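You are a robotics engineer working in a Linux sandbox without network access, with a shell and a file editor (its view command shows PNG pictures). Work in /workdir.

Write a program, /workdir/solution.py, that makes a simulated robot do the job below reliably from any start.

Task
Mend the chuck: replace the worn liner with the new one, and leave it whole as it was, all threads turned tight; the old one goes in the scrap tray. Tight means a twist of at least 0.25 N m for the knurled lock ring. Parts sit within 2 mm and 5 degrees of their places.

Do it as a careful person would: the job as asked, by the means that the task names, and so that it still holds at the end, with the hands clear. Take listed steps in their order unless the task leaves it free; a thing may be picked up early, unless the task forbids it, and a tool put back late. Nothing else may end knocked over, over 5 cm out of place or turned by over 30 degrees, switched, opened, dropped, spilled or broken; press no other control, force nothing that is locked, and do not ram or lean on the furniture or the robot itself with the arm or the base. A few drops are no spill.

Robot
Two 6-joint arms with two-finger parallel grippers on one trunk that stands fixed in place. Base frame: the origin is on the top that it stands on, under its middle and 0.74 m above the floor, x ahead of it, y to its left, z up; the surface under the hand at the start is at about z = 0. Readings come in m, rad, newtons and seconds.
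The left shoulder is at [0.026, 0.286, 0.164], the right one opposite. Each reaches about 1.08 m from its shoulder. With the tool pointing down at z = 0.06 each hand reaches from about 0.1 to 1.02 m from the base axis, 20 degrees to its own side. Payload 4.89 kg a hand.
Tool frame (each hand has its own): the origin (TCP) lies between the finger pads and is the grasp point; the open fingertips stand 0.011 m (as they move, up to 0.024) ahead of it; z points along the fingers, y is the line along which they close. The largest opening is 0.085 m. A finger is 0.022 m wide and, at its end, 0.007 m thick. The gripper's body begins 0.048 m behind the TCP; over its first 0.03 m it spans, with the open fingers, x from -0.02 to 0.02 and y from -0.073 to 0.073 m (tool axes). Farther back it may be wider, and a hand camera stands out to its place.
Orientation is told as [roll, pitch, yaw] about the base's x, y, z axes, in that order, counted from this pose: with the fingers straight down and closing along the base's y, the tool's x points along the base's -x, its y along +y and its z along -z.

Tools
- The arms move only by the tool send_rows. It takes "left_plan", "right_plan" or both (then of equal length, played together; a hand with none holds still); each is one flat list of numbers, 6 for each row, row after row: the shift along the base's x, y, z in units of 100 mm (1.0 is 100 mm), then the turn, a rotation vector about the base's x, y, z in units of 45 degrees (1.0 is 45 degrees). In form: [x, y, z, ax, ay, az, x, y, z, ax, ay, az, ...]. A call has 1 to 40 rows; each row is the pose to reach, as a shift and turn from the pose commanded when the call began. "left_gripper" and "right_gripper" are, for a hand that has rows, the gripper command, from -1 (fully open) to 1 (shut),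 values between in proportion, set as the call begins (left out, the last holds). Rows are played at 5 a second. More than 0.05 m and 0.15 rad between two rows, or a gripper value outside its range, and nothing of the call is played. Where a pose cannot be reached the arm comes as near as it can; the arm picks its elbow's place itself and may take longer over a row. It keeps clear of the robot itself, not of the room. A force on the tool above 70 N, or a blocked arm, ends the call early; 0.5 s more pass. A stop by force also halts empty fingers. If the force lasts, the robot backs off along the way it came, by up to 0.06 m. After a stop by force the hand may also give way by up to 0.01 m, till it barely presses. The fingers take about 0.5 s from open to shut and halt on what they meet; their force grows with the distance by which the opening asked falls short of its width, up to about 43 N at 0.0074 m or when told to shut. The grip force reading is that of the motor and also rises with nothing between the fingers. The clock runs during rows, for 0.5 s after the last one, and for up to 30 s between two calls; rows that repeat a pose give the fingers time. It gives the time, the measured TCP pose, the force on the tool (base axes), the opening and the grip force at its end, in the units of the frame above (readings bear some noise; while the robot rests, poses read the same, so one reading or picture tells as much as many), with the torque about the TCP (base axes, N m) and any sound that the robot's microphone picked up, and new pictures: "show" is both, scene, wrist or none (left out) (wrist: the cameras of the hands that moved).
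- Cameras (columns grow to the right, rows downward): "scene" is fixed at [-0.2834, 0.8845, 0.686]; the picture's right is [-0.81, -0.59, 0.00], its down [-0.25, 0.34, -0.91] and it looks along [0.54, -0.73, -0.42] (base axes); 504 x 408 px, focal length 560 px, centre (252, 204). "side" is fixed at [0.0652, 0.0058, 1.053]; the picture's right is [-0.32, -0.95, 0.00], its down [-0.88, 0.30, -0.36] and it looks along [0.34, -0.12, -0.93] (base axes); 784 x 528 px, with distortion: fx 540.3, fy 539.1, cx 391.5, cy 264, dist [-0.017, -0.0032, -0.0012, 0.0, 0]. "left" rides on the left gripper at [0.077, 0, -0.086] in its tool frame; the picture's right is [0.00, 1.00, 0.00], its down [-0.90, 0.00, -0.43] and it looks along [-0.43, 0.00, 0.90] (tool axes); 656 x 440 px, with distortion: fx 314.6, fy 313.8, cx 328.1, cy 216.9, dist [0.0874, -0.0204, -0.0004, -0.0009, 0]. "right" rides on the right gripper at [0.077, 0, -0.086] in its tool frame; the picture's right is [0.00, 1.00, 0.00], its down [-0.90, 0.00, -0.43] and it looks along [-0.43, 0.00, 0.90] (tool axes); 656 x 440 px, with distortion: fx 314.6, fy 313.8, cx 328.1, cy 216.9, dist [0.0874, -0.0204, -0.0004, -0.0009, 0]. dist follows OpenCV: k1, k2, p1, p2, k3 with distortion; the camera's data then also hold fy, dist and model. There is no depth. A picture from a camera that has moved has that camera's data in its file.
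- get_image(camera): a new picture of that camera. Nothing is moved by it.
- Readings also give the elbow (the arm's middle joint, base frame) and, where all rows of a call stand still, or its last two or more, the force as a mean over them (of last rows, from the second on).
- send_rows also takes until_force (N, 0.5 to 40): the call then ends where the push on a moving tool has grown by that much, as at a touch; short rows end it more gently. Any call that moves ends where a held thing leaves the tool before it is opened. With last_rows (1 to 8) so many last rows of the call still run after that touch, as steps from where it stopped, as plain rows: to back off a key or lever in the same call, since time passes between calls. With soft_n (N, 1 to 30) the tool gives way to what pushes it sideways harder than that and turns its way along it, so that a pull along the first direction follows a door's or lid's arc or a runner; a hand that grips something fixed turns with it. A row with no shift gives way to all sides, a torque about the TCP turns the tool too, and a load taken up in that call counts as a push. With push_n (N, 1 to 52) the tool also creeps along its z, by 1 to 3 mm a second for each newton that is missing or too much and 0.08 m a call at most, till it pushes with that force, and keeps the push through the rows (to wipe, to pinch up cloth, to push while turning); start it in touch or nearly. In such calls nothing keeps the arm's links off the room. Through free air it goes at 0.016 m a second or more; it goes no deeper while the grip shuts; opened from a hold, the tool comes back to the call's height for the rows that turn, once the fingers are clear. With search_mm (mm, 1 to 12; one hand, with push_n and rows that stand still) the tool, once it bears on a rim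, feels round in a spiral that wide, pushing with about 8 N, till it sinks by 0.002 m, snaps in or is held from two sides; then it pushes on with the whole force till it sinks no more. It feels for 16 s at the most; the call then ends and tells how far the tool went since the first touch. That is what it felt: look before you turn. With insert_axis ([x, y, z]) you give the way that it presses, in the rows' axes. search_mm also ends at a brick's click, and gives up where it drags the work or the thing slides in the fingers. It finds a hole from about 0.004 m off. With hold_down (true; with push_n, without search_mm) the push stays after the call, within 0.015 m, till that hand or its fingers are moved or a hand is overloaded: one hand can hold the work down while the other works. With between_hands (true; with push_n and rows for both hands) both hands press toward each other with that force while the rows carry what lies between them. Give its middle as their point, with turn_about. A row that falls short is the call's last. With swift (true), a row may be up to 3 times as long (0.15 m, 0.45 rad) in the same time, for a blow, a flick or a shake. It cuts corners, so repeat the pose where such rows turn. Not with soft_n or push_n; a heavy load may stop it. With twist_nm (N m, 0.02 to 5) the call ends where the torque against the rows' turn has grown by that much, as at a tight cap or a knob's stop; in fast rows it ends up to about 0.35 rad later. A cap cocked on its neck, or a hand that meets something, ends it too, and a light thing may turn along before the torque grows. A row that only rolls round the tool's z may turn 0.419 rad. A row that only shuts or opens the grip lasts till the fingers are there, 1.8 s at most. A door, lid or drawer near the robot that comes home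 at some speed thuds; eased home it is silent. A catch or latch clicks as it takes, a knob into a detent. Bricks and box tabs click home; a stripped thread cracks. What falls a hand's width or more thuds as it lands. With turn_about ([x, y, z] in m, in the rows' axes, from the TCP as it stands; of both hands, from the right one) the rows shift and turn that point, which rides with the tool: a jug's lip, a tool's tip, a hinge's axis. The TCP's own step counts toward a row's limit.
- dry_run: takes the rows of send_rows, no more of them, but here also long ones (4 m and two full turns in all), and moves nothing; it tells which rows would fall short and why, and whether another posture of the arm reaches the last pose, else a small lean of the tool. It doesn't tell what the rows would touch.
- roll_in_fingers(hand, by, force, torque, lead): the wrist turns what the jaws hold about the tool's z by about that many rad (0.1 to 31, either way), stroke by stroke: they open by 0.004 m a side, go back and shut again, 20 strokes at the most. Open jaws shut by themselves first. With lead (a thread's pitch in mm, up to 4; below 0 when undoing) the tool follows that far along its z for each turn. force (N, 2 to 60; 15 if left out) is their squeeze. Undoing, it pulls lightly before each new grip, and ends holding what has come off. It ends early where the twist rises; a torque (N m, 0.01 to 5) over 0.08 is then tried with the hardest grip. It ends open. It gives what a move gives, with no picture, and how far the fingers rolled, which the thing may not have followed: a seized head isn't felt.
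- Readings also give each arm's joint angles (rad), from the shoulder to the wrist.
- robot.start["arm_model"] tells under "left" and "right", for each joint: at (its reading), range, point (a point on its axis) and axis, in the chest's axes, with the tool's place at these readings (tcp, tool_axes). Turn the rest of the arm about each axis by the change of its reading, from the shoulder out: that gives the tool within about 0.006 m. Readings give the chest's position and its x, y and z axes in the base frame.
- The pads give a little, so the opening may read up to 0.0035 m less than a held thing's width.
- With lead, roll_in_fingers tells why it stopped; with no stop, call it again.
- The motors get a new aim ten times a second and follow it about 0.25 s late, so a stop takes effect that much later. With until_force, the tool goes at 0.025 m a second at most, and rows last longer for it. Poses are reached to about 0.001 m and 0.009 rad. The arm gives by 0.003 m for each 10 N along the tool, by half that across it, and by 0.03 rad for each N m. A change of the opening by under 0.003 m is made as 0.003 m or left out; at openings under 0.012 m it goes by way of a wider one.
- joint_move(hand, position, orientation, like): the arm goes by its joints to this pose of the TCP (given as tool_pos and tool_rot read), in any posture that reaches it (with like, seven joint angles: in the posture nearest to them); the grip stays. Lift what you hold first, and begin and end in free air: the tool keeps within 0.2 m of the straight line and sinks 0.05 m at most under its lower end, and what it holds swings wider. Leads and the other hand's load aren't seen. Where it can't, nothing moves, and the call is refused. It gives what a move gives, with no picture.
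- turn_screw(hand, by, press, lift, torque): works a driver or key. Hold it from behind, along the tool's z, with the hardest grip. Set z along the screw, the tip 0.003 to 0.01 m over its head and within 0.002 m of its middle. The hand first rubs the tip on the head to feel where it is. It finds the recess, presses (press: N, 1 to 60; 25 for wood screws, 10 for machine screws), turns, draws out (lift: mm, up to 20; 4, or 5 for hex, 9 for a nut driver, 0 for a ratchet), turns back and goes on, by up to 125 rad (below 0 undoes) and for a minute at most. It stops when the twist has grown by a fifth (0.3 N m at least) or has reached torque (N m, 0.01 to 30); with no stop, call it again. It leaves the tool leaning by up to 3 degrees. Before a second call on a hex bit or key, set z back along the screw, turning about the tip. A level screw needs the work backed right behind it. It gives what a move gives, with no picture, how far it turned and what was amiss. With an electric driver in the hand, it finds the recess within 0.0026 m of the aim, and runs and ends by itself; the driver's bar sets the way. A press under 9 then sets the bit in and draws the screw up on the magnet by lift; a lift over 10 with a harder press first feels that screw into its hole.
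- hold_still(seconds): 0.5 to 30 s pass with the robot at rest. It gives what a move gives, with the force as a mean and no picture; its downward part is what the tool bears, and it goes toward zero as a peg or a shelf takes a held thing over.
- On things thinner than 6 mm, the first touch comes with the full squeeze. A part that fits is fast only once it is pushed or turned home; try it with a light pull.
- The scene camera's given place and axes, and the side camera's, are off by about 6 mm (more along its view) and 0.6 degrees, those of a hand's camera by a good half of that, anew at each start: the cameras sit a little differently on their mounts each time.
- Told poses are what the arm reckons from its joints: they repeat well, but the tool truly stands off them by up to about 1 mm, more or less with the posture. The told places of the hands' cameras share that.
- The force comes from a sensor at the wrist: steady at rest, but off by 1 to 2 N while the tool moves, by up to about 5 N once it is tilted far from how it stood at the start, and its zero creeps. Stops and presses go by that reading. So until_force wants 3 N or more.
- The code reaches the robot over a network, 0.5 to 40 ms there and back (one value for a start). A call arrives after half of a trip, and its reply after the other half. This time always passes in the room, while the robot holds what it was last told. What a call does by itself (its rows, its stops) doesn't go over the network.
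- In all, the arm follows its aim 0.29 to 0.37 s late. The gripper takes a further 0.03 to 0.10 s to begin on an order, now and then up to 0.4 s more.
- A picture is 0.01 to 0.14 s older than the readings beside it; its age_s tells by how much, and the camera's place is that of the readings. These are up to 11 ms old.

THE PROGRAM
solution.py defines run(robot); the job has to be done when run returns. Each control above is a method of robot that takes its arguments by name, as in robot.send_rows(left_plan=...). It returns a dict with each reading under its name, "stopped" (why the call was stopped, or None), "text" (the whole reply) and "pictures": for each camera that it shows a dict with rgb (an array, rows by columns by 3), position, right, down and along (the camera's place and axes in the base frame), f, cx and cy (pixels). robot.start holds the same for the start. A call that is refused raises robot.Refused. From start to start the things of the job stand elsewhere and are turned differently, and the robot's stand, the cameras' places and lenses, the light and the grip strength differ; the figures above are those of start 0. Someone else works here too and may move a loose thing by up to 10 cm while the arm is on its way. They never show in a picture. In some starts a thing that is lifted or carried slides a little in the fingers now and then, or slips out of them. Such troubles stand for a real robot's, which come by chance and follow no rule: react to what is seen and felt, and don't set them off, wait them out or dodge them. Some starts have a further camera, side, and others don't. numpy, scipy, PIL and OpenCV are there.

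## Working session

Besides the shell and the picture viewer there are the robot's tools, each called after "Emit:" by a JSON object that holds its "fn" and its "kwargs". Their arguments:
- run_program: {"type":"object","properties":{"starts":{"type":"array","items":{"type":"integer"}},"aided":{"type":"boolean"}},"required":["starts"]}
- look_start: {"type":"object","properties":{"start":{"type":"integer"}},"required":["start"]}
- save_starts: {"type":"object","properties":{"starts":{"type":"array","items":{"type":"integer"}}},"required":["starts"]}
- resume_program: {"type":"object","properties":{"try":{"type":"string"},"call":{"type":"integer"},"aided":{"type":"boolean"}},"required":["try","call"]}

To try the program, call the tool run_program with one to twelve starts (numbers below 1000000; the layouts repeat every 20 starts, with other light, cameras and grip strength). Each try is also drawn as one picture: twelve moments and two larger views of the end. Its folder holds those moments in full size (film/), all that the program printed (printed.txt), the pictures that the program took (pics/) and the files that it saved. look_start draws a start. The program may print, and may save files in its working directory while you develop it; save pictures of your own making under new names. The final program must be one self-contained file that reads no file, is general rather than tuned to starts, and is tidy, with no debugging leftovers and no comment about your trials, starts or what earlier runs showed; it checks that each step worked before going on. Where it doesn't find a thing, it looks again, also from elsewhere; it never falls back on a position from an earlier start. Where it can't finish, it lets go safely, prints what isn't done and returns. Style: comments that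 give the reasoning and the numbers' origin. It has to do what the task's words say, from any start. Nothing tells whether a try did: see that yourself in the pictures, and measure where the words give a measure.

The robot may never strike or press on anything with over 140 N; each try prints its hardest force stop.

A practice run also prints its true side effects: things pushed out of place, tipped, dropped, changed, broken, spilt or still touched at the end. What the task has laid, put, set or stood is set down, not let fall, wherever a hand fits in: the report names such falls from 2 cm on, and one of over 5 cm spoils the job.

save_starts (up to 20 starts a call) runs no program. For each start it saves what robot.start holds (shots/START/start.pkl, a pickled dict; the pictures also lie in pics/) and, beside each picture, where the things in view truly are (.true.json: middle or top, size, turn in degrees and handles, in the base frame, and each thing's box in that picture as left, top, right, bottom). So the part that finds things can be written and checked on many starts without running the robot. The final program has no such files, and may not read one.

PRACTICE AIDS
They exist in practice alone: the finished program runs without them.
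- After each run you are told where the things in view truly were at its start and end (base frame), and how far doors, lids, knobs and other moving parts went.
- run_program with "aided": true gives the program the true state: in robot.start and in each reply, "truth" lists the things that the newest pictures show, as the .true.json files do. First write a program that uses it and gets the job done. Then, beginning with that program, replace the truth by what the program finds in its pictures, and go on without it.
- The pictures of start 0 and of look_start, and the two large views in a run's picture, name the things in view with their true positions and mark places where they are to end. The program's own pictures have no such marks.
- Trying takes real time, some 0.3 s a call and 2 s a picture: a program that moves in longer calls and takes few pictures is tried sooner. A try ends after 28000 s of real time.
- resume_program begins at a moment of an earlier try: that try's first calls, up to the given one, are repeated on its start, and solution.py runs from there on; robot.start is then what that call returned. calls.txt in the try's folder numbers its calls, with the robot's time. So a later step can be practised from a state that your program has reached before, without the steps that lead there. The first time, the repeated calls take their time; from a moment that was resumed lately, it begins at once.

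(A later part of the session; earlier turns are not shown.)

```bash
cd /workdir && cat src/b_room.py && cat src/c_plan.py
```

```text
def spot(shot, part, height, without=()):
    """Places at the given height where a patch has the part's colour and about its size."""
    places = []
    for outline in shot.blobs(part.colour, without):
        middle, size, _ = cv2.minAreaRect(shot.at_height(outline, height)[:, :2].astype(np.float32))
        if min(size) > 0.8 * part.half + 0.4 * part.radius and max(size) < 3.6 * part.radius:
            places.append(np.array([*middle, height]))
    return places


def meeting_point(lines):
    """The point nearest to several lines, each a point and a unit direction."""
    across = [np.eye(3) - np.outer(way, way) for _, way in lines]
    return np.linalg.lstsq(sum(across), sum(a @ point for a, (point, _) in zip(across, lines)), rcond=None)[0]


def tray_corners(tray):
    """The outline of the tray's top and foot; its corners are rounded and its walls draw in downward."""
    quarter = np.array([[-0.012, 0.0], [-0.0035, -0.0035], [0.0, -0.012]]) + TRAY[:2] / 2
    outline = np.vstack([quarter * [x, y] for x in (1, -1) for y in (1, -1)])
    levels = [np.column_stack([outline * scale, np.full(len(outline), z)]) for scale, z in ((1, TRAY[2]), (0.93, 0))]
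    return tray.centre + np.vstack(levels) @ tray.axes.T


def fit_tray(shot, last, without):
    """The scrap tray's pose by its silhouette. Its match is the share of that outline that was seen."""
    guesses = [] if last is None else [last]
    for outline in shot.blobs("yellow", without):
        middle, size, degrees = cv2.minAreaRect(shot.at_height(outline, TRAY[2])[:, :2].astype(np.float32))
        if 0.7 * TRAY[1] < max(size) < 1.6 * TRAY[0]:
            guesses += [Pose(np.array([*middle, 0]), turn(UP * np.radians(degrees + d))) for d in (0, 90)]
    poses = []
    for guess in guesses:
        edges = shot.edges("yellow", guess.centre, 0.11)

        def moved(x):
            return Pose(guess.centre + [x[0], x[1], 0], turn(UP * x[2]) @ guess.axes)

        def residuals(x):
            return beyond([hull(shot.pixels(tray_corners(moved(x))))], edges)

        x = solve(residuals, (0.02, 0.02, 0.2), (16, 8, 4, 2))
        pose = moved(x)
        length = cv2.arcLength(hull(shot.pixels(tray_corners(pose))).astype(np.float32), True)
        pose.match = 2 * np.sum(abs(residuals(x)) < 3) / length   # edge points lie two pixels apart
        poses.append(pose)
    return max(poses, key=lambda pose: pose.match, default=None)


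def fit_leaflet(shots):
    """Points on the leaflet's stand, found by its foot: the longest white edge on the mat that faces the robot."""
    feet, facing = [], []
    for shot in shots:
        points, normals = shot.edges("white")
        foot, before = shot.at_height(points, 0), shot.at_height(points + 8 * normals, 0)
        keep = shot.shows("mat", before) & (abs(foot[:, 0] - 0.42) < 0.3) & (abs(foot[:, 1]) < 0.5)
        feet.append(foot[keep])
        facing.append(unit(before - foot)[keep])
    feet, facing = np.vstack(feet), np.vstack(facing)
    votes, line = 40, None
    for heading in np.arange(-0.8, 0.8, 0.01):
        axes = turn(UP * heading)
        near = feet[facing @ axes[:, 0] < -0.9] @ axes
        for distance in np.arange(0.0, 0.9, 0.004):
            on = near[abs(near[:, 0] - distance) < 0.005]
            if len(on) > votes:
                votes, line = len(on), (axes, on)
    if line is None:
        return np.zeros((0, 3))
    axes, on = line
    # If less than its width was seen, the rest may lie on either side.
    right, left = np.percentile(on[:, 1], [1, 99])
    right, left = min(right, left - LEAFLET[1]) - 0.01, max(left, right + LEAFLET[1]) + 0.01
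    back, along = (a.ravel() for a in np.meshgrid(np.arange(0, 0.2, 0.01), np.arange(right, left + 0.005, 0.01)))
    height = np.minimum(back / LEAFLET[0], 1) * LEAFLET[2]
    return np.column_stack([on[:, 0].mean() - 0.003 + back, along, height]) @ axes.T


# ---------------------------------------------------------------- room to move

CELL = 0.005
BENCH = np.stack(np.meshgrid(np.arange(-0.1, 0.75, CELL), np.arange(-0.55, 0.55, CELL), [0.0]), -1)[:, :, 0]
BODY_TOP = 0.071     # the chuck's body, on which the parts are stacked
BODY_BORE = 0.021


def disc(centre, radius, top):
    return np.array([[centre[0], centre[1], top]] + [
        [centre[0] + r * x, centre[1] + r * y, top] for r in (radius / 2, radius) for x, y, _ in CIRCLE[::2]])


class Room:
    """What stands where. Obstacles are upright columns, each given by its top point."""

    def __init__(self):
        self.bare = np.zeros(BENCH.shape[:2], bool)
        self.leaflet = np.zeros((0, 3))
        self.chuck = None
        self.tray = None
        self.parts = {}

    def on_chuck(self, point):
        return self.chuck is not None and np.linalg.norm((point - self.chuck)[:2]) < 0.03

    def seat(self, part):
        return self.chuck + UP * part.seat

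    def in_tray(self, point):
        return self.tray is not None and np.all(abs((point - self.tray.centre) @ self.tray.axes)[:2] < TRAY[:2] / 2)

    def rim(self, part):
        """The mouth of the chuck's bore, into which a liner sinks out of sight."""
        return self.chuck + CIRCLE * BODY_BORE + UP * BODY_TOP if part.soft else None

    def lookalikes(self, part=None):
        """The leaflet has pictures of all parts, and the tray has the collar's colour."""
        return [self.leaflet] + ([tray_corners(self.tray)] if part is COLLAR and self.tray else [])

    def columns(self, handled=None, at_chuck=False):
        """All obstacles but the part being handled, and but the chuck if the work is done on it."""
        found = [self.leaflet]
        if self.chuck is not None and not at_chuck:
            plate = BENCH[~self.bare & (np.linalg.norm(BENCH - self.chuck, axis=-1) < 0.078)]
            found += [plate + UP * 0.012, disc(self.chuck, 0.047, 0.045), disc(self.chuck, 0.027, BODY_TOP)]
        if self.tray is not None:
            corners = np.array([[1, 1, 0], [-1, 1, 0], [-1, -1, 0], [1, -1, 0], [1, 1, 0]]) * (TRAY / 2 - 0.002)
            walls = np.vstack([np.linspace(a, b, 24) for a, b in zip(corners, corners[1:])])
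            found.append(self.tray.centre + walls @ self.tray.axes.T + UP * TRAY[2])
        for part, pose in self.parts.items():
            if part is not handled and not (at_chuck and self.on_chuck(pose.centre)):
                found.append(disc(pose.centre, part.radius, pose.centre[2] + standing(part, pose.tilt)))
        return np.vstack(found)

    def free_spots(self, handled):
        """Places on the bench to lay a part aside: with room all round, and then near the chuck."""
        free = self.bare.copy()
        cells = np.round((self.columns(handled)[:, 1::-1] - BENCH[0, 0, 1::-1]) / CELL).astype(int)
        free[tuple(cells[np.all((cells >= 0) & (cells < free.shape), 1)].T)] = False
        room = distance_transform_edt(np.pad(free, 1))[1:-1, 1:-1] * CELL
        worth = np.where(room > 0.05, 10 * np.minimum(room, 0.09) - np.linalg.norm(BENCH - self.chuck, axis=-1), -np.inf)
        spots = []
        while len(spots) < 6 and worth.max() > -np.inf:
            spots.append(BENCH.reshape(-1, 3)[worth.argmax()])
            worth[np.linalg.norm(BENCH - spots[-1], axis=-1) < 0.07] = -np.inf
        return spots


def standing(part, tilt):
    """How high the part's middle is over its lowest point."""
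    return part.half * abs(np.cos(tilt)) + part.radius * abs(np.sin(tilt))


def lift_needed(balls, columns, margin):
    """How far balls (x, y, z, radius) must be raised to clear the columns; not above zero if they do."""
    reach = balls[:, 3:] + margin
    within = reach ** 2 - ((balls[:, None, :2] - columns[:, :2]) ** 2).sum(-1)
    lift = np.where(within > 0, columns[:, 2] + np.sqrt(abs(within)) - balls[:, 2:3], -1)
    over_bench = np.where(balls[:, 3] > 0.02, reach[:, 0] - balls[:, 2], -1)   # only fingers may go near it
    return max(lift.max(initial=-1), over_bench.max())


# ---------------------------------------------------------------- the hands
# A tool pose is [x, y, z, roll, pitch, yaw], its yaw not wrapped, so that it tells how the wrist is wound.

SIDES = {"left": 1, "right": -1}
FULL_OPENING = 0.085


def hand_axes(pose):
    """Ahead, sideways (the closing line) and back along the fingers; the unit matrix for an upright hand."""
    return Rotation.from_euler("xyz", pose[3:]).as_matrix()


def aimed(point, distance, pitch=0.0, yaw=0.0):
    """The tool pose whose fingers point at a point from that distance."""
    pose = np.array([*point, 0.0, pitch, yaw])
    pose[:3] += distance * hand_axes(pose)[:, 2]
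    return pose


def backed(pose, distance):
    return aimed(pose[:3], distance, *pose[4:])


def raised(pose, height):
    return pose + [0, 0, height, 0, 0, 0]


def fingertips(opening):
    """How far the fingertips stand ahead of the TCP; they swing forward as they close."""
    return np.interp(opening, (0.030, 0.049, 0.058, FULL_OPENING), (0.024, 0.0215, 0.020, 0.011))


class Hands:
    """The robot's calls, for the one hand that is at work."""

    def __init__(self, robot):
        self.robot, self.reply, self.side = robot, robot.start, "left"
        self.mounts = {side: np.zeros(6) for side in SIDES}

    def read(self, name):
        return np.array(self.reply[f"{self.side}_{name}"], float)

    @property
    def pose(self):
        pose, joints = np.concatenate([self.read("tool_pos"), self.read("tool_rot")]), self.read("joint angles")
        wound = (joints[6] - joints[0]) * SIDES[self.side]
        pose[5] += 2 * np.pi * round((wound - pose[5]) / (2 * np.pi))
        return pose

    @property
    def opening(self):
        return float(self.read("gripper_width"))

    @property
    def holding(self):
        return self.read("grasp_force") > 2 and self.opening > 0.02

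    def shot(self):
        return Shot(self.robot.get_image(camera=self.side)["pictures"][self.side], self.mounts[self.side])

    def plan(self, poses):
        """Rows, as send_rows takes them, that lead from the present pose through the given ones."""
        start = self.pose
        rows = [[*(pose - start)[:3] / 0.1,
                 *Rotation.from_matrix(hand_axes(pose) @ hand_axes(start).T).as_rotvec() / (np.pi / 4)]
                for pose in poses]
        return {f"{self.side}_plan": np.ravel(rows).tolist()}

    def steps(self, path, shift, angle):
        poses = [self.pose]
        for goal in path:
            change = goal - poses[-1]
            count = int(np.ceil(max(np.linalg.norm(change[:3]) / shift, np.linalg.norm(change[3:]) / angle, 1)))
            poses += list(np.linspace(poses[-1], goal, count + 1)[1:])
        return poses[1:]

    def reaches(self, path):
        return "fall short" not in self.robot.dry_run(**self.plan(self.steps(path, 0.3, 1.0)))["text"]

    def move(self, *path, step=0.04, **limits):
        """Go through the poses in straight lines. True if the hand got to the last one."""
        poses = self.steps(path, step, 0.13) + [path[-1]]
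        for first in range(0, len(poses), 40):
            self.reply = self.robot.send_rows(**self.plan(poses[first:first + 40]), **limits)
            if self.reply["stopped"]:
                return False
            if np.linalg.norm((self.pose - poses[first:first + 40][-1])[:3]) > 0.004:
                return False
        return np.linalg.norm((self.pose - path[-1])[3:]) < 0.05

    def settle(self, pose):
        """One move lands within a millimetre; repeating it gets closer."""
        for _ in range(3):
            if not self.move(pose, step=0.02) or np.linalg.norm((self.pose - pose)[:3]) < 0.0004:
                break

    def grip(self, opening):
        self.reply = self.robot.send_rows(**self.plan([self.pose] * 3),
                                          **{f"{self.side}_gripper": 1 - 2 * opening / FULL_OPENING})

    def balls(self, pose, opening, load=None):
        """The hand, its wrist and its load at a pose, as balls (x, y, z, radius)."""
        pad, tip = opening / 2, fingertips(opening)
        finger = [(x, pad + 0.0035, 0.004 - tip, 0.004) for x in (-0.008, 0, 0.008)]
        finger += [(0, pad + 0.012, 0.036 - tip, 0.013), (0, pad + 0.016, 0.04, 0.016), (0, 0.052, 0.066, 0.021)]
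        body = [(0, 0, 0.09, 0.042), (0, 0, 0.14, 0.045), (0, 0, 0.19, 0.045), (0, 0, 0.242, 0.06),
                (-0.083, 0, 0.102, 0.03)]
        balls = np.array(finger + [(x, -y, z, r) for x, y, z, r in finger] + body + ([load] if load else []))
        axes = hand_axes(pose)
        balls[:, :3] = pose[:3] + balls[:, :3] @ axes.T
        # The wrist's middle is 0.242 m behind the TCP and 0.134 m beside the plane in which the arm bends;
        # a link of 0.1 m, square to the tool, leads from it to the end of the forearm.
        wrist = pose[:3] + 0.242 * axes[:, 2]
        out = (wrist - self.robot.start["arm_model"][self.side]["point"][0])[:2]
        heading = np.arctan2(out[1], out[0]) + SIDES[self.side] * np.arcsin(min(1, 0.134 / np.linalg.norm(out)))
        normal = turn(UP * heading)[:, 1]
        joint = wrist + 0.1 * unit(np.cross(axes[:, 2], normal))
        return np.vstack([balls, [*joint, 0.06], [*(joint + 0.127 * SIDES[self.side] * normal), 0.06]])
```

```bash
cd /workdir && cat src/d_job.py
```

```text
# ---------------------------------------------------------------- the job

YAWS = np.arange(-7, 8) * 0.4
LEAN_MIN, LEAN_MAX = -0.45, 1.1
LEANS = (0.0, 0.3, -0.3, 0.45, -0.45)
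LOOK_DISTANCE = 0.11
APPROACH = 0.045
HOVER = 0.03
TOUCH = 4
SURVEY = (((0.30, 0.25, 0.40), 0.3), ((0.40, 0.0, 0.40), 0.3), ((0.22, 0.1, 0.38), 0.44))
FARTHER = (((0.30, -0.05, 0.40), 0.0), ((0.58, -0.05, 0.40), 0.3), ((0.55, 0.25, 0.40), 0.3),
           ((0.42, 0.45, 0.40), 0.44))
ORIENTATIONS = [turn(UP * way) @ turn([0, tilt, 0])
                for tilt, ways in ((0, 1), (np.pi, 1), (0.6, 4), (np.pi / 2, 8))
                for way in np.arange(ways) * 2 * np.pi / ways]
NUDGES = np.array([[0, 0, 0], [0, 0, 0], [1, 0, 0], [-1, 0, 0], [0, 1, 0], [0, -1, 0]]) * 0.001
ATTEMPTS = 10
TWIST = 0.5
PITCH = 2.0
ASIDE, IN_TRAY, ON_CHUCK = "aside", "in the scrap tray", "on the chuck"


def wide_for(part):
    return 2 * part.radius + 0.016


def lowest_tcp(floor, opening, pitch):
    """The TCP's height at which a corner of the fingertips, 0.022 m wide, touches the floor."""
    return floor + fingertips(opening) * np.cos(pitch) + 0.011 * abs(np.sin(pitch))


def lean_of(axis, pose):
    """The angle about the closing line from the hand's back direction to a part's axis."""
    ahead, _, back = axis @ hand_axes(pose)
    return np.arctan2(ahead, back)


def righting_pitch(lean):
    """The hand's pitch that stands a part, held at that lean, most nearly upright."""
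    pitches = np.arange(LEAN_MIN, LEAN_MAX + 0.005, 0.01)
    return pitches[np.cos(pitches + lean).argmax()]


class Job:
    def __init__(self, robot):
        self.robot, self.hands, self.room = robot, Hands(robot), Room()
        self.chucks = {}     # the chuck's place as each arm reckons it
        self.held = None     # the part in the fingers,
        self.hold = None     # its middle in the hand's axes,
        self.lean = 0.0      # and its lean against the hand

    # ---- getting about

    def route(self, goal):
        """Up, across and down, just high enough to clear everything on the way."""
        start, end = self.hands.pose, goal.copy()
        start[2] = end[2] = max(start[2], end[2])
        columns, load, margin = self.room.columns(self.held), None, 0.015
        if self.held:
            load, margin = (*self.hold, 0.02), 0.025
        count = 2 + int(np.linalg.norm((end - start)[:2]) / 0.02 + abs(end - start)[3:].max() / 0.3)
        balls = [self.hands.balls(pose, self.hands.opening, load) for pose in np.linspace(start, end, count)]
        lift = max(0, *(max(lift_needed(b, columns, margin), 0.05 - (b[:, 2] - b[:, 3]).min()) for b in balls))
        return [raised(start, lift), raised(end, lift), goal]

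    def travel(self, goal):
        return self.hands.move(*self.route(goal))

    def go_over_chuck(self):
        return self.travel(aimed(self.room.chuck, 0.19))

    def go_home(self):
        if self.room.chuck is not None and self.hands.pose[2] < 0.3:
            self.go_over_chuck()
        self.travel(aimed((0.38, 0.5 * SIDES[self.hands.side], 0.38), 0))

    def change_hands(self):
        self.go_home()
        self.hands.side = "left" if self.hands.side == "right" else "right"
        self.room.chuck = self.chucks.get(self.hands.side, self.room.chuck)

    def choose(self, options, opening, part=None, at_chuck=False, way_in=lambda pose: pose):
        """The cheapest of the (cost, pose) options that is clear of all things and in reach, or None."""
        columns, clear = self.room.columns(part, at_chuck), []
        for cost, pose in options:
            balls = np.vstack([self.hands.balls(p, opening) for p in (pose, way_in(pose))])
            if lift_needed(balls, columns, 0.002) <= 0:
                clear.append((cost + 0.5 * (lift_needed(balls, columns, 0.012) > 0), pose))
        for _, pose in sorted(clear, key=lambda option: option[0]):
            if self.hands.reaches(self.route(way_in(pose)) + [pose]):
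                return pose
        return None

    def go_above(self, point):
        """Bring a hand, for choice the one on that side, to where it sees the point well."""
        if not self.room.on_chuck(point) and point[1] * SIDES[self.hands.side] < -0.1:
            self.change_hands()
        options = [(0.2 * abs(yaw) + 3 * abs(lean), aimed(point, LOOK_DISTANCE, lean, yaw))
                   for yaw in YAWS[1::2] for lean in LEANS[:3]]
        for _ in SIDES:
            if np.linalg.norm((self.hands.pose[:3] - point)[:2]) > 0.12:
                self.go_over_chuck()
            pose = self.choose(options, self.hands.opening)
            if pose is not None and self.travel(pose):
                return True
            self.change_hands()
        return False

    def overviews(self, views):
        """Pictures from high above the bench, by the hand at work."""
        for (x, y, z), lean in views:
            if self.room.chuck is not None and self.hands.pose[2] < 0.3:
                self.go_over_chuck()
            self.travel(aimed((x, y * SIDES[self.hands.side], z), 0, lean))
            yield self.hands.shot()

    def search(self):
        """Ever more overviews, in the end also from the other hand."""
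        for _ in SIDES:
            yield from self.overviews(SURVEY + FARTHER)
            self.change_hands()

    # ---- finding things

    def survey(self):
        """Find the leaflet, the chuck and the free bench, and calibrate both cameras at the lock ring."""
        hands, room = self.hands, self.room
        for hands.side in SIDES:
            hands.move(raised(hands.pose, max(0, 0.38 - hands.pose[2])))
            self.go_home()
        shots = []
        for first in (True, False):
            own = list(self.overviews(SURVEY))
            if first and not self.sight_chuck(own):
                own += self.overviews(FARTHER)
                if not self.sight_chuck(own):
                    raise Unfinished("I cannot find the chuck")
            self.calibrate()
            for shot in own:
                shot.remount(hands.mounts[hands.side])
                room.bare |= shot.shows("mat", BENCH)
            shots += own
            if first:
                self.change_hands()
        room.leaflet = fit_leaflet(shots)
        for shot in shots:
            self.notice_tray(shot)
        liner = self.sight(shots, NEW, NEW.half)
        if liner:
            room.parts[NEW] = liner
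        for part in (COLLAR, WORN):
            room.parts[part] = Pose(room.seat(part), np.eye(3))

    def sight(self, shots, part, height):
        """The best match for the part standing upright at that height, or None."""
        poses = [fit([shot], part, [Pose(place, np.eye(3))], (0.01, 0.01, 0.002), (0.01, 0.01))
                 for shot in shots for place in spot(shot, part, height, self.room.lookalikes(part))]
        return max((pose for pose in poses if pose.match > 0.5), key=lambda pose: pose.match, default=None)

    def sight_chuck(self, shots):
        self.room.leaflet = fit_leaflet(shots)
        ring = self.sight(shots, RING, RING_TIGHT)
        if ring:
            self.room.chuck, self.room.parts[RING] = ring.centre * [1, 1, 0], ring
        return ring is not None

    def calibrate(self):
        """Look at the ring from several sides, and then, knowing where it is, from between the fingers."""
        hands, room = self.hands, self.room
        for _ in range(3):
            shots = []
            for views in (((0.22, 0.0), (0.12, 1.2), (0.12, -2.4)), ((0.085, 0.0),)):
                for height, yaw in views:
                    self.travel(aimed(room.chuck, height, 0, yaw * SIDES[hands.side]))
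                    shots.append(hands.shot())
                mount, ring, share = calibrate(shots, room.chuck + UP * RING_TIGHT)
                if share < 0.5:
                    break
                room.chuck, room.parts[RING] = ring * [1, 1, 0], Pose(ring, np.eye(3))
            else:
                hands.mounts[hands.side], self.chucks[hands.side] = mount, room.chuck
                return
        raise Unfinished("the pictures of the lock ring do not agree with each other")

    def notice_tray(self, shot):
        tray = fit_tray(shot, self.room.tray, self.room.lookalikes())
        seen = tray is not None and tray.match > 0.6
        if seen:
            self.room.tray = tray
        return seen

    def notice(self, shot, but=None):
        """Keep up with the loose things in view, which someone else may have moved."""
        self.notice_tray(shot)
        for part, pose in self.room.parts.items():
            if part is not but and not self.room.on_chuck(pose.centre):
                seen = self.sight([shot], part, pose.centre[2])
                if seen and np.linalg.norm(seen.centre - pose.centre) < 0.15:
                    self.room.parts[part] = seen

    def locate_tray(self):
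        def there():
            return self.go_above(self.room.tray.centre + UP * 0.05) and self.notice_tray(self.hands.shot())

        if not (self.room.tray and there()) and not any(self.notice_tray(s) and there() for s in self.search()):
            raise Unfinished("I cannot find the scrap tray")

    def inspect(self, part, guess):
        """The part's pose, from two pictures taken above the guess, or None if it is not there."""
        hands, room = self.hands, self.room
        for _ in range(4):
            if not self.go_above(guess):
                return None
            shots = [hands.shot()]
            self.notice(shots[0], part)
            sideways = np.concatenate([0.07 * hand_axes(hands.pose)[:, 1], np.zeros(3)])
            other = self.choose([(way * SIDES[hands.side], hands.pose + way * sideways) for way in (1, -1)],
                                hands.opening)
            self.travel(raised(hands.pose, 0.07) if other is None else other)
            shots.append(hands.shot())
            lines = []
            for shot in shots:
                places = spot(shot, part, guess[2], room.lookalikes(part))
                if places:
                    nearest = min(places, key=lambda place: np.linalg.norm(place - guess))
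                    lines.append((shot.position, unit(nearest - shot.position)))
            centre = meeting_point(lines) if len(lines) == 2 else nearest if lines else guess.copy()
            centre[2] = np.clip(centre[2], part.half, 0.11)
            if np.linalg.norm(centre - guess) < 0.03:
                pose = fit(shots, part, [Pose(centre, axes) for axes in ORIENTATIONS], [0.008] * 3, (0.3, 0.3),
                           room.rim(part))
                if pose.match > 0.4:
                    if part.soft and pose.axis[2] < 0:   # a liner is alike at both ends
                        pose.axes = pose.axes * [1, -1, -1]
                    room.parts[part] = pose
                    return pose
            if not lines:
                return None
            guess = centre
        return None

    def locate(self, part):
        """The part's pose: where it was last seen or, failing that, wherever a search turns it up."""
        last = self.room.parts.pop(part, None)
        pose = self.inspect(part, last.centre) if last else None
        tried, shots = [], self.search()
        while pose is None:
            shot = next(shots, None)
            if shot is None:
                raise Unfinished(f"I cannot find the {part.name}")
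            for place in spot(shot, part, part.half, self.room.lookalikes(part)):
                if pose is None and all(np.linalg.norm(place - other) > 0.02 for other in tried):
                    tried.append(place)
                    pose = self.inspect(part, place)
        return pose

    def still_there(self, part, pose):
        seen = fit([self.hands.shot()], part, [pose], [0.003] * 3, (0.02, 0.02), self.room.rim(part))
        return seen.match > 0.35 and np.linalg.norm(seen.centre - pose.centre) < 0.004

    # ---- taking a part

    def grasps(self, part, pose):
        """Ways to take the part across its diameter, with their costs."""
        yaws, depth = YAWS, part.depth
        if 0.12 < pose.tilt < np.pi - 0.12:
            way = np.arctan2(pose.axis[1], pose.axis[0])
            yaws = [yaw for yaw in way + np.pi * np.arange(-2, 3) if abs(yaw) < 4]
        if pose.tilt > 0.5:
            depth = min(depth, 0.012)
        floor = pose.centre[2] - standing(part, pose.tilt)
        if self.room.on_chuck(pose.centre) and part is not RING:
            floor = max(floor, BODY_TOP)
        for yaw in yaws:
            for pitch in LEANS:
                grasp = aimed(pose.centre, depth, pitch, yaw)
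                grasp[2] = max(grasp[2], lowest_tcp(floor + 0.002, 2 * part.radius, pitch))
                lean = lean_of(pose.axis, grasp)
                askew = np.arccos(np.cos(righting_pitch(lean) + lean))
                yield 0.2 * abs(yaw) + 2 * abs(lean) + abs(pitch) + 3 * askew, grasp

    def pick(self, part, pose):
        hands = self.hands
        hands.grip(wide_for(part))
        grasp = self.choose(self.grasps(part, pose), wide_for(part), part, self.room.on_chuck(pose.centre),
                            lambda p: backed(p, APPROACH))
        if grasp is None:
            self.other_hand_only = True
            self.change_hands()
            return
        if not (self.travel(backed(grasp, APPROACH)) and self.still_there(part, pose)):
            return
        if hands.move(grasp, until_force=TOUCH + 1) and self.still_there(part, pose):
            hands.grip(part.squeeze)
            if self.lift(part, pose):
                return
        hands.grip(wide_for(part))
        hands.move(backed(hands.pose, APPROACH))

    def lift(self, part, pose):
        """Raise the part just gripped, without pulling hard. True if it came along."""
        hands = self.hands
        if not hands.holding:
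            return False
        start = hands.pose
        self.held, self.lean = part, lean_of(pose.axis, start)
        self.hold = (pose.centre - start[:3]) @ hand_axes(start) * [1, 0, 1]
        del self.room.parts[part]
        for _ in range(3):
            free = hands.move(raised(start, HOVER), until_force=10)
            if not self.check_hold() or free:
                return self.held is not None
        self.held, self.room.parts[part] = None, pose
        return False

    def check_hold(self):
        """Measure how the part sits in the fingers. If it has left them, note where to look for it."""
        hands, part = self.hands, self.held
        tcp, axes = hands.pose[:3], hand_axes(hands.pose)
        centre = tcp + axes @ self.hold
        if not hands.holding:
            centre[2] = part.seat if self.room.on_chuck(centre) else part.half
            self.held, self.room.parts[part] = None, Pose(centre, np.eye(3))
            hands.grip(wide_for(part))
            hands.move(raised(hands.pose, HOVER))
            return False
        squash = [1, min(1, hands.opening / 0.04) if part.soft else 1, 1]
        guesses = [Pose(centre - UP * slide, axes @ turn([0, self.lean + tip, 0]) * squash)
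                   for slide, tip in ((0, 0), (0.008, 0), (0.016, 0), (-0.008, 0), (0.004, 0.4), (0.004, -0.4))]
        shot = hands.shot()
        pose = fit([shot], part, guesses, (0.005, 0.001, 0.008), (0.02, 0.15), self.room.rim(part))
        if pose.match > 0.35:
            self.hold, self.lean = (pose.centre - tcp) @ axes, lean_of(pose.axis, hands.pose)
        self.notice(shot)
        return True

    # ---- setting it down

    def resting(self, foot, pitch, yaw):
        """The tool pose at which the held part stands on that point, or a fingertip touches first."""
        part = self.held
        pose = aimed(foot + UP * standing(part, pitch + self.lean), 0, pitch, yaw)
        pose[:3] -= hand_axes(pose) @ self.hold
        floor = BODY_TOP if self.room.on_chuck(foot) and part is not RING else foot[2]
        pose[2] = max(pose[2], lowest_tcp(floor, self.hands.opening, pitch))
        return pose

    def lay(self, aim):
        """Carry the held part to the point that aim() gives, feel it down there and let go. True if done."""
        hands, part, foot = self.hands, self.held, aim()
        at_chuck, lean = self.room.on_chuck(foot), self.lean
        best = 0.0 if abs(lean) < 0.05 else righting_pitch(lean)
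        pitches = [best] if at_chuck else [best + d for d in LEANS[:3] if LEAN_MIN <= best + d < LEAN_MAX + 0.01]
        options = [(0.2 * abs(yaw) + 3 * abs(pitch - best), self.resting(foot, pitch, yaw))
                   for yaw in YAWS for pitch in pitches]
        pose = self.choose(options, wide_for(part), part, at_chuck, lambda p: raised(p, HOVER))
        if pose is None:
            return False

        def as_planned():
            return self.check_hold() and abs(self.lean - lean) < 0.12 and np.linalg.norm(aim() - foot) < 0.006

        if not (hands.move(*self.route(raised(pose, HOVER))[:2], step=0.025) & as_planned()):
            return False
        hands.move(raised(self.resting(foot, *pose[4:]), HOVER), until_force=TOUCH)
        for nudge in NUDGES if at_chuck else NUDGES[:1]:
            if not as_planned():
                return False
            pose = self.resting(foot + nudge, *pose[4:])
            hands.settle(raised(pose, HOVER))
            hands.move(raised(pose, -0.005), until_force=TOUCH)
            if not self.check_hold():
                return False
            if abs(hands.pose[2] - self.resting(foot, *pose[4:])[2]) < 0.004:
                self.release()
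                return True
            hands.move(raised(pose, HOVER), step=0.01)
        return False

    def release(self):
        hands, pose = self.hands, self.hands.pose
        self.room.parts[self.held] = Pose(pose[:3] + hand_axes(pose) @ self.hold, np.eye(3))
        hands.grip(wide_for(self.held))
        self.held = None
        hands.move(backed(pose, APPROACH), step=0.015)

    def deliver(self, goal):
        """Set the held part down at its goal or, if it is not held well enough for that, on the bench."""
        room, part = self.room, self.held
        for _ in range(3):
            if self.held and goal == ON_CHUCK and abs(self.lean) < 0.15:
                self.lay(lambda: room.seat(part) - UP * part.half)
            elif self.held and goal == IN_TRAY:
                self.lay(lambda: room.tray.centre + UP * TRAY_FLOOR)
        for place in room.free_spots(part) if self.held else []:
            for _ in range(2):
                if self.held:
                    self.lay(lambda: place)
        if self.held:
            raise Unfinished(f"I find no place to set the {part.name} down")

    def lies_right(self, part, pose, goal):
        room = self.room
        above = pose.centre[2] - standing(part, pose.tilt)
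        if goal == IN_TRAY:
            return room.in_tray(pose.centre) and above < TRAY_FLOOR + 0.01
        if goal == ASIDE:
            return pose.tilt < 0.1 and above < 0.004
        off = pose.centre - room.seat(part)
        return pose.tilt < 0.08 and np.linalg.norm(off[:2]) < 0.002 and -0.008 < off[2] < 0.0025

    def bring(self, part, goal):
        """Take the part to its goal, until a look shows that it lies there as it should."""
        for _ in range(ATTEMPTS):
            pose = self.locate(part)
            if self.lies_right(part, pose, goal):
                return
            if part is RING and self.room.on_chuck(pose.centre) and pose.centre[2] < RING.seat + 0.003:
                self.unscrew(pose)
            else:
                self.pick(part, pose)
            if self.held:
                self.deliver(goal)
        raise Unfinished(f"I cannot get the {part.name} to lie {goal}")

    # ---- the thread

    def straddle(self, ring):
        """Set the open jaws round the ring, on the chuck's axis."""
        hands, pose = self.hands, aimed(self.room.chuck, ring.centre[2] + RING.depth)
        hands.grip(wide_for(RING))
        return self.travel(raised(pose, APPROACH)) and hands.move(pose, until_force=TOUCH + 1)

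    def roll(self, way, torque):
        """Some strokes of turning the ring, 1 to do it up and -1 to undo it. Gives why they ended."""
        hands = self.hands
        hands.settle(aimed(self.room.chuck, hands.pose[2], 0, hands.pose[5]))
        hands.reply = self.robot.roll_in_fingers(hand=hands.side, by=way * 26, force=40, torque=torque,
                                                 lead=way * PITCH)
        return hands.reply["stopped"] or ""

    def unscrew(self, ring):
        hands = self.hands
        if self.straddle(ring):
            for _ in range(4):
                self.roll(-1, 2 * TWIST)
                if hands.holding:
                    if self.lift(RING, Pose(self.room.seat(RING), np.eye(3))):
                        return
                    break
        hands.grip(wide_for(RING))
        hands.move(raised(hands.pose, APPROACH))

    def tighten(self):
        """Screw the ring down. True if it took the twist and sits as low as it did before."""
        hands = self.hands
        tight = self.straddle(self.room.parts[RING]) and any("twist" in self.roll(1, TWIST) for _ in range(4))
        hands.grip(wide_for(RING))
        hands.move(raised(hands.pose, APPROACH))
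        ring = self.locate(RING)
        return tight and self.lies_right(RING, ring, ON_CHUCK) and abs(ring.centre[2] - RING_TIGHT) < 0.002

    def stack_is_whole(self):
        """Whether the collar's top and the new liner's inner wall show through the ring's bore."""
        self.go_over_chuck()
        shot, chuck = self.hands.shot(), self.room.chuck
        return (shot.shows(COLLAR.colour, chuck + CIRCLE * 0.017 + UP * (COLLAR.seat + COLLAR.half)).mean() > 0.15
                and shot.shows(NEW.colour, chuck + CIRCLE * 0.014 + UP * NEW.seat).mean() > 0.15)

    # ---- all of it

    def mend(self):
        self.survey()
        self.bring(RING, ASIDE)
        self.bring(COLLAR, ASIDE)
        self.locate_tray()
        self.bring(WORN, IN_TRAY)
        for _ in range(3):
            for part in (NEW, COLLAR, RING):
                self.bring(part, ON_CHUCK)
            if self.stack_is_whole() and self.tighten():
                return
            self.bring(RING, ASIDE)
            self.bring(COLLAR, ASIDE)
        raise Unfinished("the chuck does not go together")

    def finish(self):
        if self.held:
            self.hands.move(raised(self.hands.pose, -self.hands.pose[2]), until_force=TOUCH)
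            self.release()
        self.go_home()


def run(robot):
    job = Job(robot)
    try:
        job.mend()
        print("Done: the new liner is in, the lock ring is tight and the worn liner lies in the scrap tray.")
    except (Unfinished, robot.Refused) as reason:
        print(f"Not done: {reason}.")
    job.finish()
```

```bash
cd /workdir && cat src/z_dbg.py && cat src/x1.py && cat tk.py && cat f7.py && ls runs
```

```text
# ======== DEBUG WRAPPER ========
import pickle, builtins, time, traceback
np.set_printoptions(precision=4, suppress=True, linewidth=200)
_log = open('log.txt', 'a'); _depth = [0]; _n = [0]; _J = [None]; _calls = [0]; _truth = {}
_NM = {'lock ring': 'knurled lock ring', 'collar': 'brass collar', 'worn liner': 'worn liner', 'new liner': 'new liner'}
def L(*a):
    t = _J[0].hands.reply['t'] if _J[0] else 0
    builtins.print('%6.1f #%d' % (t, _calls[0]), '  ' * _depth[0], *a, file=_log); _log.flush()
def S(x):
    if isinstance(x, Part): return x.name
    if isinstance(x, Pose): return 'Pose(%s tilt %.1f m %.2f)' % (x.centre, np.degrees(x.tilt), x.match)
    if isinstance(x, Shot): return 'shot%d' % x.n
    if isinstance(x, (list, tuple)): return '[' + ','.join(S(y) for y in x[:6]) + ']'
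    if callable(x) or hasattr(x, '__next__'): return '_'
    return str(x)
def _wrap(cls, name):
    f = getattr(cls, name)
    def g(self, *a, **k):
        L('>', name, *[S(x) for x in a] if name != 'choose' else []); _depth[0] += 1
        try: r = f(self, *a, **k)
        finally: _depth[0] -= 1
        extra = ''
        if name == 'check_hold': extra = 'hold %s lean %.3f' % (self.hold, self.lean)
        if name == 'calibrate': extra = '%s %s' % (self.hands.mounts[self.hands.side], self.room.chuck)
        L('<', name, S(r), extra); return r
    setattr(cls, name, g)
for _m in 'survey calibrate change_hands choose go_above locate_tray inspect locate still_there pick lift check_hold lay release deliver lies_right bring straddle roll unscrew tighten stack_is_whole finish'.split():
    if hasattr(Job, _m): _wrap(Job, _m)
_fit = fit
def fit(shots, part, guesses, *a, **k):
    p = _fit(shots, part, guesses, *a, **k); t = shots[-1].truth.get(_NM[part.name])
    if a[0][0] != 0.01:
        L('fit', S(shots), part.name, S(p), 'line %.2f cover %.2f' % (getattr(p, 'on_line', 0), getattr(p, 'cover', 0)), ('ERR %s true tilt %s' % (np.round((p.centre - t['centre']) * 1e3, 1), t['tilt'])) if t else '')
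    return p
_fit_tray = fit_tray
def fit_tray(shot, *a):
    p = _fit_tray(shot, *a)
    if p and p.match > 0.4: L('tray', S(shot), S(p))
    return p
def _shot(self):
    o = self.robot.get_image(camera=self.side); s = Shot(o['pictures'][self.side], self.mounts[self.side])
    _n[0] += 1; s.n = _n[0]; s.truth = {t['name']: t for t in o.get('truth') or []}
    pic = dict(o['pictures'][self.side]); pic['rgb'] = None
    cv2.imwrite('s%03d.png' % s.n, o['pictures'][self.side]['rgb'][:, :, ::-1])
    pickle.dump({'pic': pic, 'mount': self.mounts[self.side], 'hand': self.side, 'truth': o.get('truth'), 'state': {k: v for k, v in self.reply.items() if k not in ('pictures', 'truth')}}, open('s%03d.pkl' % s.n, 'wb'))
    return s
Hands.shot = _shot
_move = Hands.move
def _mv(self, *path, **k):
    r = _move(self, *path, **k)
    if not r or 'until_force' in k: L('move', self.side, path[-1], '->', self.pose, 'F', self.read('contact_force'), r, (self.reply['stopped'] or '')[:100], self.reply.get('sound') or '')
    return r
Hands.move = _mv
class _Proxy:
    def __init__(s, r): s._r = r; s.dry = 0
    def __getattr__(s, k):
        v = getattr(s._r, k)
        if k in ('send_rows', 'get_image', 'roll_in_fingers', 'dry_run', 'hold_still'):
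            def g(**kw):
                _calls[0] += 1; o = v(**kw)
                if k == 'dry_run' and 'fall short' in o['text']: s.dry += 1; L('dry', o['text'][:130].replace('\n', ' '))
                if k == 'roll_in_fingers': L('rolled', o.get('fingers rolled'), o.get('strokes'), o[kw['hand'] + '_tool_pos'], o[kw['hand'] + '_tool_rot'], o.get('sound'))
                return o
            return g
        return v
_init = Job.__init__
def _i(self, robot): _init(self, robot); _J[0] = self
Job.__init__ = _i
_run = run
def run(robot):
    t0 = time.time()
    try: _run(_Proxy(robot))
    except Exception:
        L(traceback.format_exc()); builtins.print(traceback.format_exc()[-1200:])
    builtins.print('calls', _calls[0], 'shots', _n[0], 'real %.0f' % (time.time() - t0))

def run(robot):
    j=Job(_Proxy(robot)); h=j.hands
    def rep(tag):
        t=[x for x in robot.get_image(camera='left')['truth'] if 'ring' in x['name']]
        print(tag,h.reply['t'],h.pose,h.opening,h.read('grasp_force'),h.read('contact_force'),(h.reply['stopped'] or '')[:60],t and (t[0]['centre'],t[0]['tilt'],t[0].get('yaw')))
    rep('start')
    h.move(raised(h.pose,0.03),step=0.01); rep('plain lift')
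    h.move(raised(h.pose,0.03),step=0.01); rep('plain lift')
import sys,glob,pickle,numpy as np,cv2
sys.path.insert(0,'/workdir/src')
from a_see import *
NM={'ring':'knurled lock ring','collar':'brass collar','worn':'worn liner','new':'new liner','tray':'scrap tray'}
PT={'ring':RING,'collar':COLLAR,'worn':WORN,'new':NEW}
def load(f): return pickle.load(open(f,'rb'))
def T(d,n):
    t=[x for x in d['truth'] if x['name']==NM.get(n,n)]; return t[0] if t else None
R0=np.diag([-1.,1.,-1.])
def rmat(rpy): return Rotation.from_euler('xyz',rpy).as_matrix()@R0
def draw(sh,part,pose,sc=3,reach=None,half=105):
    im=cv2.resize(sh.rgb[:,:,::-1],None,fx=sc,fy=sc,interpolation=cv2.INTER_CUBIC).copy()
    for prof,col in ((part.outside,(0,255,255)),(part.bore,(255,255,0))):
        for k in circles(prof,pose): cv2.polylines(im,[np.round(((sh.pixels(k)+0.5)*sc-0.5)*8).astype(np.int32)],True,col,1,cv2.LINE_AA,3)
    e=sh.edges(part.colour,pose.centre,0.05); r=misfit(sh,part,pose,e) if len(e[0]) else []
    for u,q in zip(e[0],r): cv2.circle(im,tuple(np.round((u+0.5)*sc-0.5).astype(int)),1,(0,0,255) if abs(q)>1.5 else (0,255,0),-1)
    u=sh.pixels(pose.centre)*sc; h=half*sc
    x0=int(np.clip(u[0]-h,0,im.shape[1]-2*h)); y0=int(np.clip(u[1]-h,0,im.shape[0]-2*h))
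    return im[y0:y0+2*h,x0:x0+2*h]
def mont(ims,cols,out='g.png'):
    ims=list(ims)
    while len(ims)%cols: ims.append(ims[0]*0)
    cv2.imwrite(out,np.vstack([np.hstack(ims[i:i+cols]) for i in range(0,len(ims),cols)]))
RUNS=sorted(glob.glob('runs/008*')+glob.glob('runs/009*'))
def S(run,n):
    if not run.startswith('runs/'): run=glob.glob(f'runs/{run}*')[0]
    d=load(f'{run}/s{n:03d}.pkl'); d['pic']['rgb']=cv2.imread(f'{run}/s{n:03d}.png')[:,:,::-1].copy()
    s=Shot(d['pic'],d['mount']); s.d=d; s.n=n; return s
from tk import *
cal=load('cal2.pkl'); out=[]
for run in RUNS:
    for f in sorted(glob.glob(run+'/p*_cal_*.pkl')+glob.glob(run+'/p*_ring*.pkl')+glob.glob(run+'/p*collar*.pkl')):
        d=load(f); part='collar' if 'collar' in f else 'ring'; P=PT[part]; t=T(d,part)
        if t is None or 'far' in f: continue
        m,C,off=cal[run,d['hand']]; sh=Shot(d['pic'],m); c=np.array(t['centre'])+off
        pts=np.vstack([c+CIRCLE*r+UP*P.half for r in ((.021,.023,.025) if part=='ring' else (.018,.02,.0215))])
        cov=sh.shows(P.colour,pts).mean(); u=np.round(sh.pixels(pts)).astype(int).clip(0,[655,439]); col=sh.rgb[u[:,1],u[:,0]][~sh.shows(P.colour,pts)]
        out.append((cov,f,np.median(col,0) if len(col) else None,c,m,part))
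for part in ('ring','collar'):
    o=sorted([x for x in out if x[5]==part],key=lambda x:x[0]); cv=np.array([x[0] for x in o]); print(part,len(o),[(cv<t).sum() for t in (.2,.5,.7,.9)])
    ims=[]
    for cov,f,col,c,m,_ in o[:(24 if part=='ring' else 12)]:
        print('%.2f'%cov,f[9:],col); ims.append(draw(Shot(load(f)['pic'],m),PT[part],Pose(c,np.eye(3)),2,half=80))
    mont(ims,6,f'fit_{part}.png')
cv2.imwrite('g.png',np.vstack([cv2.imread('fit_ring.png'),cv2.imread('fit_collar.png')]))
002_start0
003_start0
004_start0
005_start0
006_start5
007_start1
007_start3
007_start4
008_start11
008_start19
008_start2
008_start7
008_start9
009_start0
009_start10
009_start13
009_start14
009_start15
009_start16
009_start17
009_start18
009_start3
009_start32
009_start6
009_start8
010_start0
011_start0
```

```bash
cd /workdir && export OMP_NUM_THREADS=1 && time python f7.py && grep -v "choose\|  tray " runs/010_start0/log.txt | head -90
```

```text
ring 404 [np.int64(0), np.int64(5), np.int64(12), np.int64(48)]
0.40 start0/p07_cal_right.pkl [128. 187. 255.]
0.40 start3/p07_cal_right.pkl [140.5 187.5 247. ]
0.44 start15/p07_cal_right.pkl [132.5 188.  255. ]
0.44 start3/p09_cal_right.pkl [112.5 155.  227. ]
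0.47 start0/p16_cal_left.pkl [149. 225. 255.]
0.60 start19/p07_cal_right.pkl [132. 179. 242.]
0.62 start8/p07_cal_right.pkl [132. 181. 247.]
0.63 start8/p16_cal_left.pkl [138. 200. 255.]
0.64 start2/p60_near_ring.pkl [32.5 41.5 43. ]
0.65 start17/p07_cal_right.pkl [136. 197. 255.]
0.67 start15/p08_cal_right.pkl [101.5 160.5 255. ]
0.67 start3/p16_cal_left.pkl [120.5 179.  254. ]
0.70 start15/p09_cal_right.pkl [123. 181. 255.]
0.72 start15/p16_cal_left.pkl [125. 178. 254.]
0.72 start18/p07_cal_right.pkl [140. 192. 255.]
0.75 start19/p16_cal_left.pkl [144.5 195.  254. ]
0.76 start10/p07_cal_right.pkl [117. 162. 235.]
0.76 start15/p05_cal_right.pkl [122.5 186.  255. ]
0.77 start19/p64_at_ring.pkl [129. 171. 249.]
0.78 start18/p16_cal_left.pkl [137. 196. 255.]
0.78 start19/p22_held_ring_over.pkl [144. 185. 253.]
0.78 start9/p60_near_ring.pkl [36. 43. 39.]
0.78 start0/p20_cal_left.pkl [114. 181. 255.]
0.78 start15/p10_cal_right.pkl [113. 171. 255.]
collar 213 [np.int64(0), np.int64(0), np.int64(0), np.int64(12)]
0.71 start16/p29_held_collar_over.pkl [83. 79. 54.]
0.75 start19/p52_at_collar.pkl [255.  255.  219.5]
0.78 start19/p27_at_collar.pkl [254. 254. 217.]
0.84 start17/p52_at_collar.pkl [255. 255. 187.]
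0.84 start3/p52_at_collar.pkl [238. 253. 197.]
0.85 start0/p52_at_collar.pkl [255.  254.5 199.5]
0.86 start19/p56_held_collar_in.pkl [253.5 253.  162.5]
0.86 start18/p52_at_collar.pkl [255.  255.  176.5]
0.88 start19/p57_seated_collar.pkl [255. 255. 174.]
0.88 start10/p52_at_collar.pkl [231. 233. 164.]
0.89 start19/p28_held_collar_lift.pkl [255. 254. 186.]
0.89 start0/p51_near_collar.pkl [255.  255.  185.5]
   0.0 #0  > survey
  16.6 #10    > calibrate
  35.8 #18    < calibrate None [ 0.0011  0.0011  0.0068  0.0036  0.0013 -0.0001] [ 0.3596 -0.0495  0.    ]
  35.8 #18    > change_hands
  42.5 #20    < change_hands None 
  50.5 #26    > calibrate
  69.9 #34    < calibrate None [ 0.0011 -0.0004 -0.0012  0.0036  0.0047  0.0018] [ 0.3593 -0.05    0.    ]
  69.9 #34  < survey None 
  69.9 #34  > bring lock ring aside
  69.9 #34    > locate lock ring
  69.9 #34      > inspect lock ring [ 0.3593 -0.05    0.075 ]
  69.9 #34        > go_above [ 0.3593 -0.05    0.075 ]
  72.7 #36        < go_above True 
  74.5 #40        fit [shot15,shot16] lock ring Pose([ 0.3586 -0.0505  0.0752] tilt 173.4 m 0.51) line 0.56 cover 0.54 ERR [-1.4 -0.5  0.2] true tilt 0
  74.5 #40      < inspect Pose([ 0.3586 -0.0505  0.0752] tilt 173.4 m 0.51) 
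  74.5 #40    < locate Pose([ 0.3586 -0.0505  0.0752] tilt 173.4 m 0.51) 
  74.5 #40    > lies_right lock ring Pose([ 0.3586 -0.0505  0.0752] tilt 173.4 m 0.51) aside
  74.5 #40    < lies_right False 
  74.5 #40    > unscrew Pose([ 0.3586 -0.0505  0.0752] tilt 173.4 m 0.51)
  74.5 #40      > straddle Pose([ 0.3586 -0.0505  0.0752] tilt 173.4 m 0.51)
  81.4 #43        move left [ 0.3593 -0.05    0.0832  0.      0.      0.    ] -> [ 0.359  -0.05    0.0839  0.     -0.002   0.    ] F [ 0.2 -0.6  0.5] True  
  81.4 #43      < straddle True 
  81.4 #43      > roll -1 1.0
  82.5 #45        rolled -14.486 6 [0.3602, -0.0507, 0.0891] [-0.008, 0.01, 1.916] None
 150.5 #45      < roll  
 150.5 #45      > roll -1 1.0
 151.6 #47        rolled -6.283 3 [0.3601, -0.0501, 0.0961] [0.002, -0.002, 1.913] None
 184.5 #47      < roll it has come off its thread and is still held 
 184.5 #47      > lift lock ring Pose([ 0.3593 -0.05    0.081 ] tilt 0.0 m 0.00)
 186.2 #48        move left [ 0.3601 -0.0501  0.1261  0.002  -0.002   1.913 ] -> [ 0.3601 -0.0501  0.1262  0.      0.      1.913 ] F [-0.2 -0.3  0.3] False stopped in row 2 (left hand): the held thing left the tool; the commanded pose is now the measured o 
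 186.2 #48        > check_hold
 188.9 #50        < check_hold False hold [ 0.0004  0.     -0.0151] lean 0.002
 188.9 #50      < lift False 
 191.5 #52    < unscrew None 
 191.5 #52    > locate lock ring
 191.5 #52      > inspect lock ring [ 0.36   -0.0498  0.081 ]
 191.5 #52        > go_above [ 0.36   -0.0498  0.081 ]
 195.9 #54        < go_above True 
 197.8 #58        fit [shot17,shot18] lock ring Pose([ 0.3617 -0.0503  0.0714] tilt 16.2 m 0.29) line 0.43 cover 0.41 ERR [ 1.7 -0.3 -9.6] true tilt 0
 197.8 #58        > go_above [ 0.3631 -0.0542  0.054 ]
 200.7 #60        < go_above True 
 202.6 #64        fit [shot19,shot20] lock ring Pose([ 0.3612 -0.0505  0.0731] tilt 18.8 m 0.32) line 0.41 cover 0.47 ERR [ 1.2 -0.5 -7.9] true tilt 0
 202.6 #64        > go_above [ 0.3617 -0.0545  0.0592]
 205.4 #66        < go_above True 
 207.2 #70        fit [shot21,shot22] lock ring Pose([ 0.3604 -0.0499  0.073 ] tilt 18.0 m 0.35) line 0.42 cover 0.50 ERR [ 0.4  0.1 -8. ] true tilt 0
 207.2 #70        > go_above [ 0.3587 -0.0545  0.0669]
 210.2 #72        < go_above True 
 212.0 #76        fit [shot23,shot24] lock ring Pose([ 0.3617 -0.0503  0.0726] tilt 18.9 m 0.31) line 0.42 cover 0.45 ERR [ 1.7 -0.3 -8.4] true tilt 0
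 212.0 #76      < inspect None 
 218.7 #79      > inspect lock ring [ 0.3767 -0.094   0.015 ]
 218.7 #79        > go_above [ 0.3767 -0.094   0.015 ]
 224.7 #82        < go_above True 
 226.5 #86        > go_above [ 0.3491 -0.0618  0.0866]
 228.7 #88        < go_above True 
 230.5 #92        fit [shot28,shot29] lock ring Pose([ 0.3611 -0.0497  0.0693] tilt 22.0 m 0.39) line 0.47 cover 0.50 ERR [  1.1   0.3 -11.7] true tilt 0
 230.5 #92        > go_above [ 0.36   -0.0559  0.0633]
 233.3 #94        < go_above True 
 235.1 #98        fit [shot30,shot31] lock ring Pose([ 0.3608 -0.0507  0.0739] tilt 18.2 m 0.32) line 0.43 cover 0.45 ERR [ 0.8 -0.7 -7.1] true tilt 0
 235.1 #98        > go_above [ 0.3611 -0.0553  0.0605]
 238.1 #100        < go_above True 
 239.9 #104        fit [shot32,shot33] lock ring Pose([ 0.3604 -0.0505  0.0742] tilt 18.3 m 0.31) line 0.40 cover 0.46 ERR [ 0.4 -0.5 -6.8] true tilt 0
 239.9 #104      < inspect None 
 245.6 #107      > inspect lock ring [ 0.362  -0.0588  0.015 ]
 245.6 #107        > go_above [ 0.362  -0.0588  0.015 ]
 248.9 #109        < go_above True 
 250.7 #113        > go_above [ 0.352  -0.0543  0.0809]
 252.7 #115        < go_above True 
 254.5 #119        fit [shot37,shot38] lock ring Pose([ 0.3608 -0.0507  0.0733] tilt 18.6 m 0.32) line 0.44 cover 0.44 ERR [ 0.8 -0.7 -7.7] true tilt 0
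 254.5 #119        > go_above [ 0.3606 -0.0554  0.0609]
 257.4 #121        < go_above True 
 259.2 #125        fit [shot39,shot40] lock ring Pose([ 0.3608 -0.0508  0.0744] tilt 18.4 m 0.31) line 0.42 cover 0.45 ERR [ 0.8 -0.8 -6.6] true tilt 0
 259.2 #125        > go_above [ 0.3617 -0.0543  0.0602]
 262.0 #127        < go_above True 
 263.8 #131        fit [shot41,shot42] lock ring Pose([ 0.3623 -0.0498  0.068 ] tilt 20.2 m 0.37) line 0.43 cover 0.52 ERR [  2.3   0.2 -13. ] true tilt 0
 263.8 #131      < inspect None 
 269.8 #134      > inspect lock ring [ 0.3947 -0.0497  0.015 ]
 269.8 #134        > go_above [ 0.3947 -0.0497  0.015 ]
 274.9 #137        < go_above True 
 276.8 #141        fit [shot44,shot45] lock ring Pose([ 0.3614 -0.0504  0.0789] tilt 3.8 m 0.62) line 0.62 cover 0.66 ERR [ 1.4 -0.4 -2.1] true tilt 0
 276.8 #141      < inspect Pose([ 0.3614 -0.0504  0.0789] tilt 3.8 m 0.62) 
 276.8 #141    < locate Pose([ 0.3614 -0.0504  0.0789] tilt 3.8 m 0.62) 
 276.8 #141    > lies_right lock ring Pose([ 0.3614 -0.0504  0.0789] tilt 3.8 m 0.62) aside
 276.8 #141    < lies_right False 
 276.8 #141    > unscrew Pose([ 0.3614 -0.0504  0.0789] tilt 3.8 m 0.62)
 276.8 #141      > straddle Pose([ 0.3614 -0.0504  0.0789] tilt 3.8 m 0.62)
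 283.5 #144        move left [ 0.3593 -0.05    0.0869  0.      0.      0.    ] -> [ 0.3596 -0.05    0.0873 -0.004   0.002  -0.005 ] F [-0.7 -0.4  0.4] True  
 283.5 #144      < straddle True 
 283.5 #144      > roll -1 1.0
 285.6 #147        rolled -0.611 2 [0.3587, -0.0508, 0.0881] [0.0, 0.003, 0.674] None
 300.6 #147      < roll the twist at the wrist rose to the torque asked for 
real	0m7.303s
user	0m6.802s
sys	0m1.502s
```

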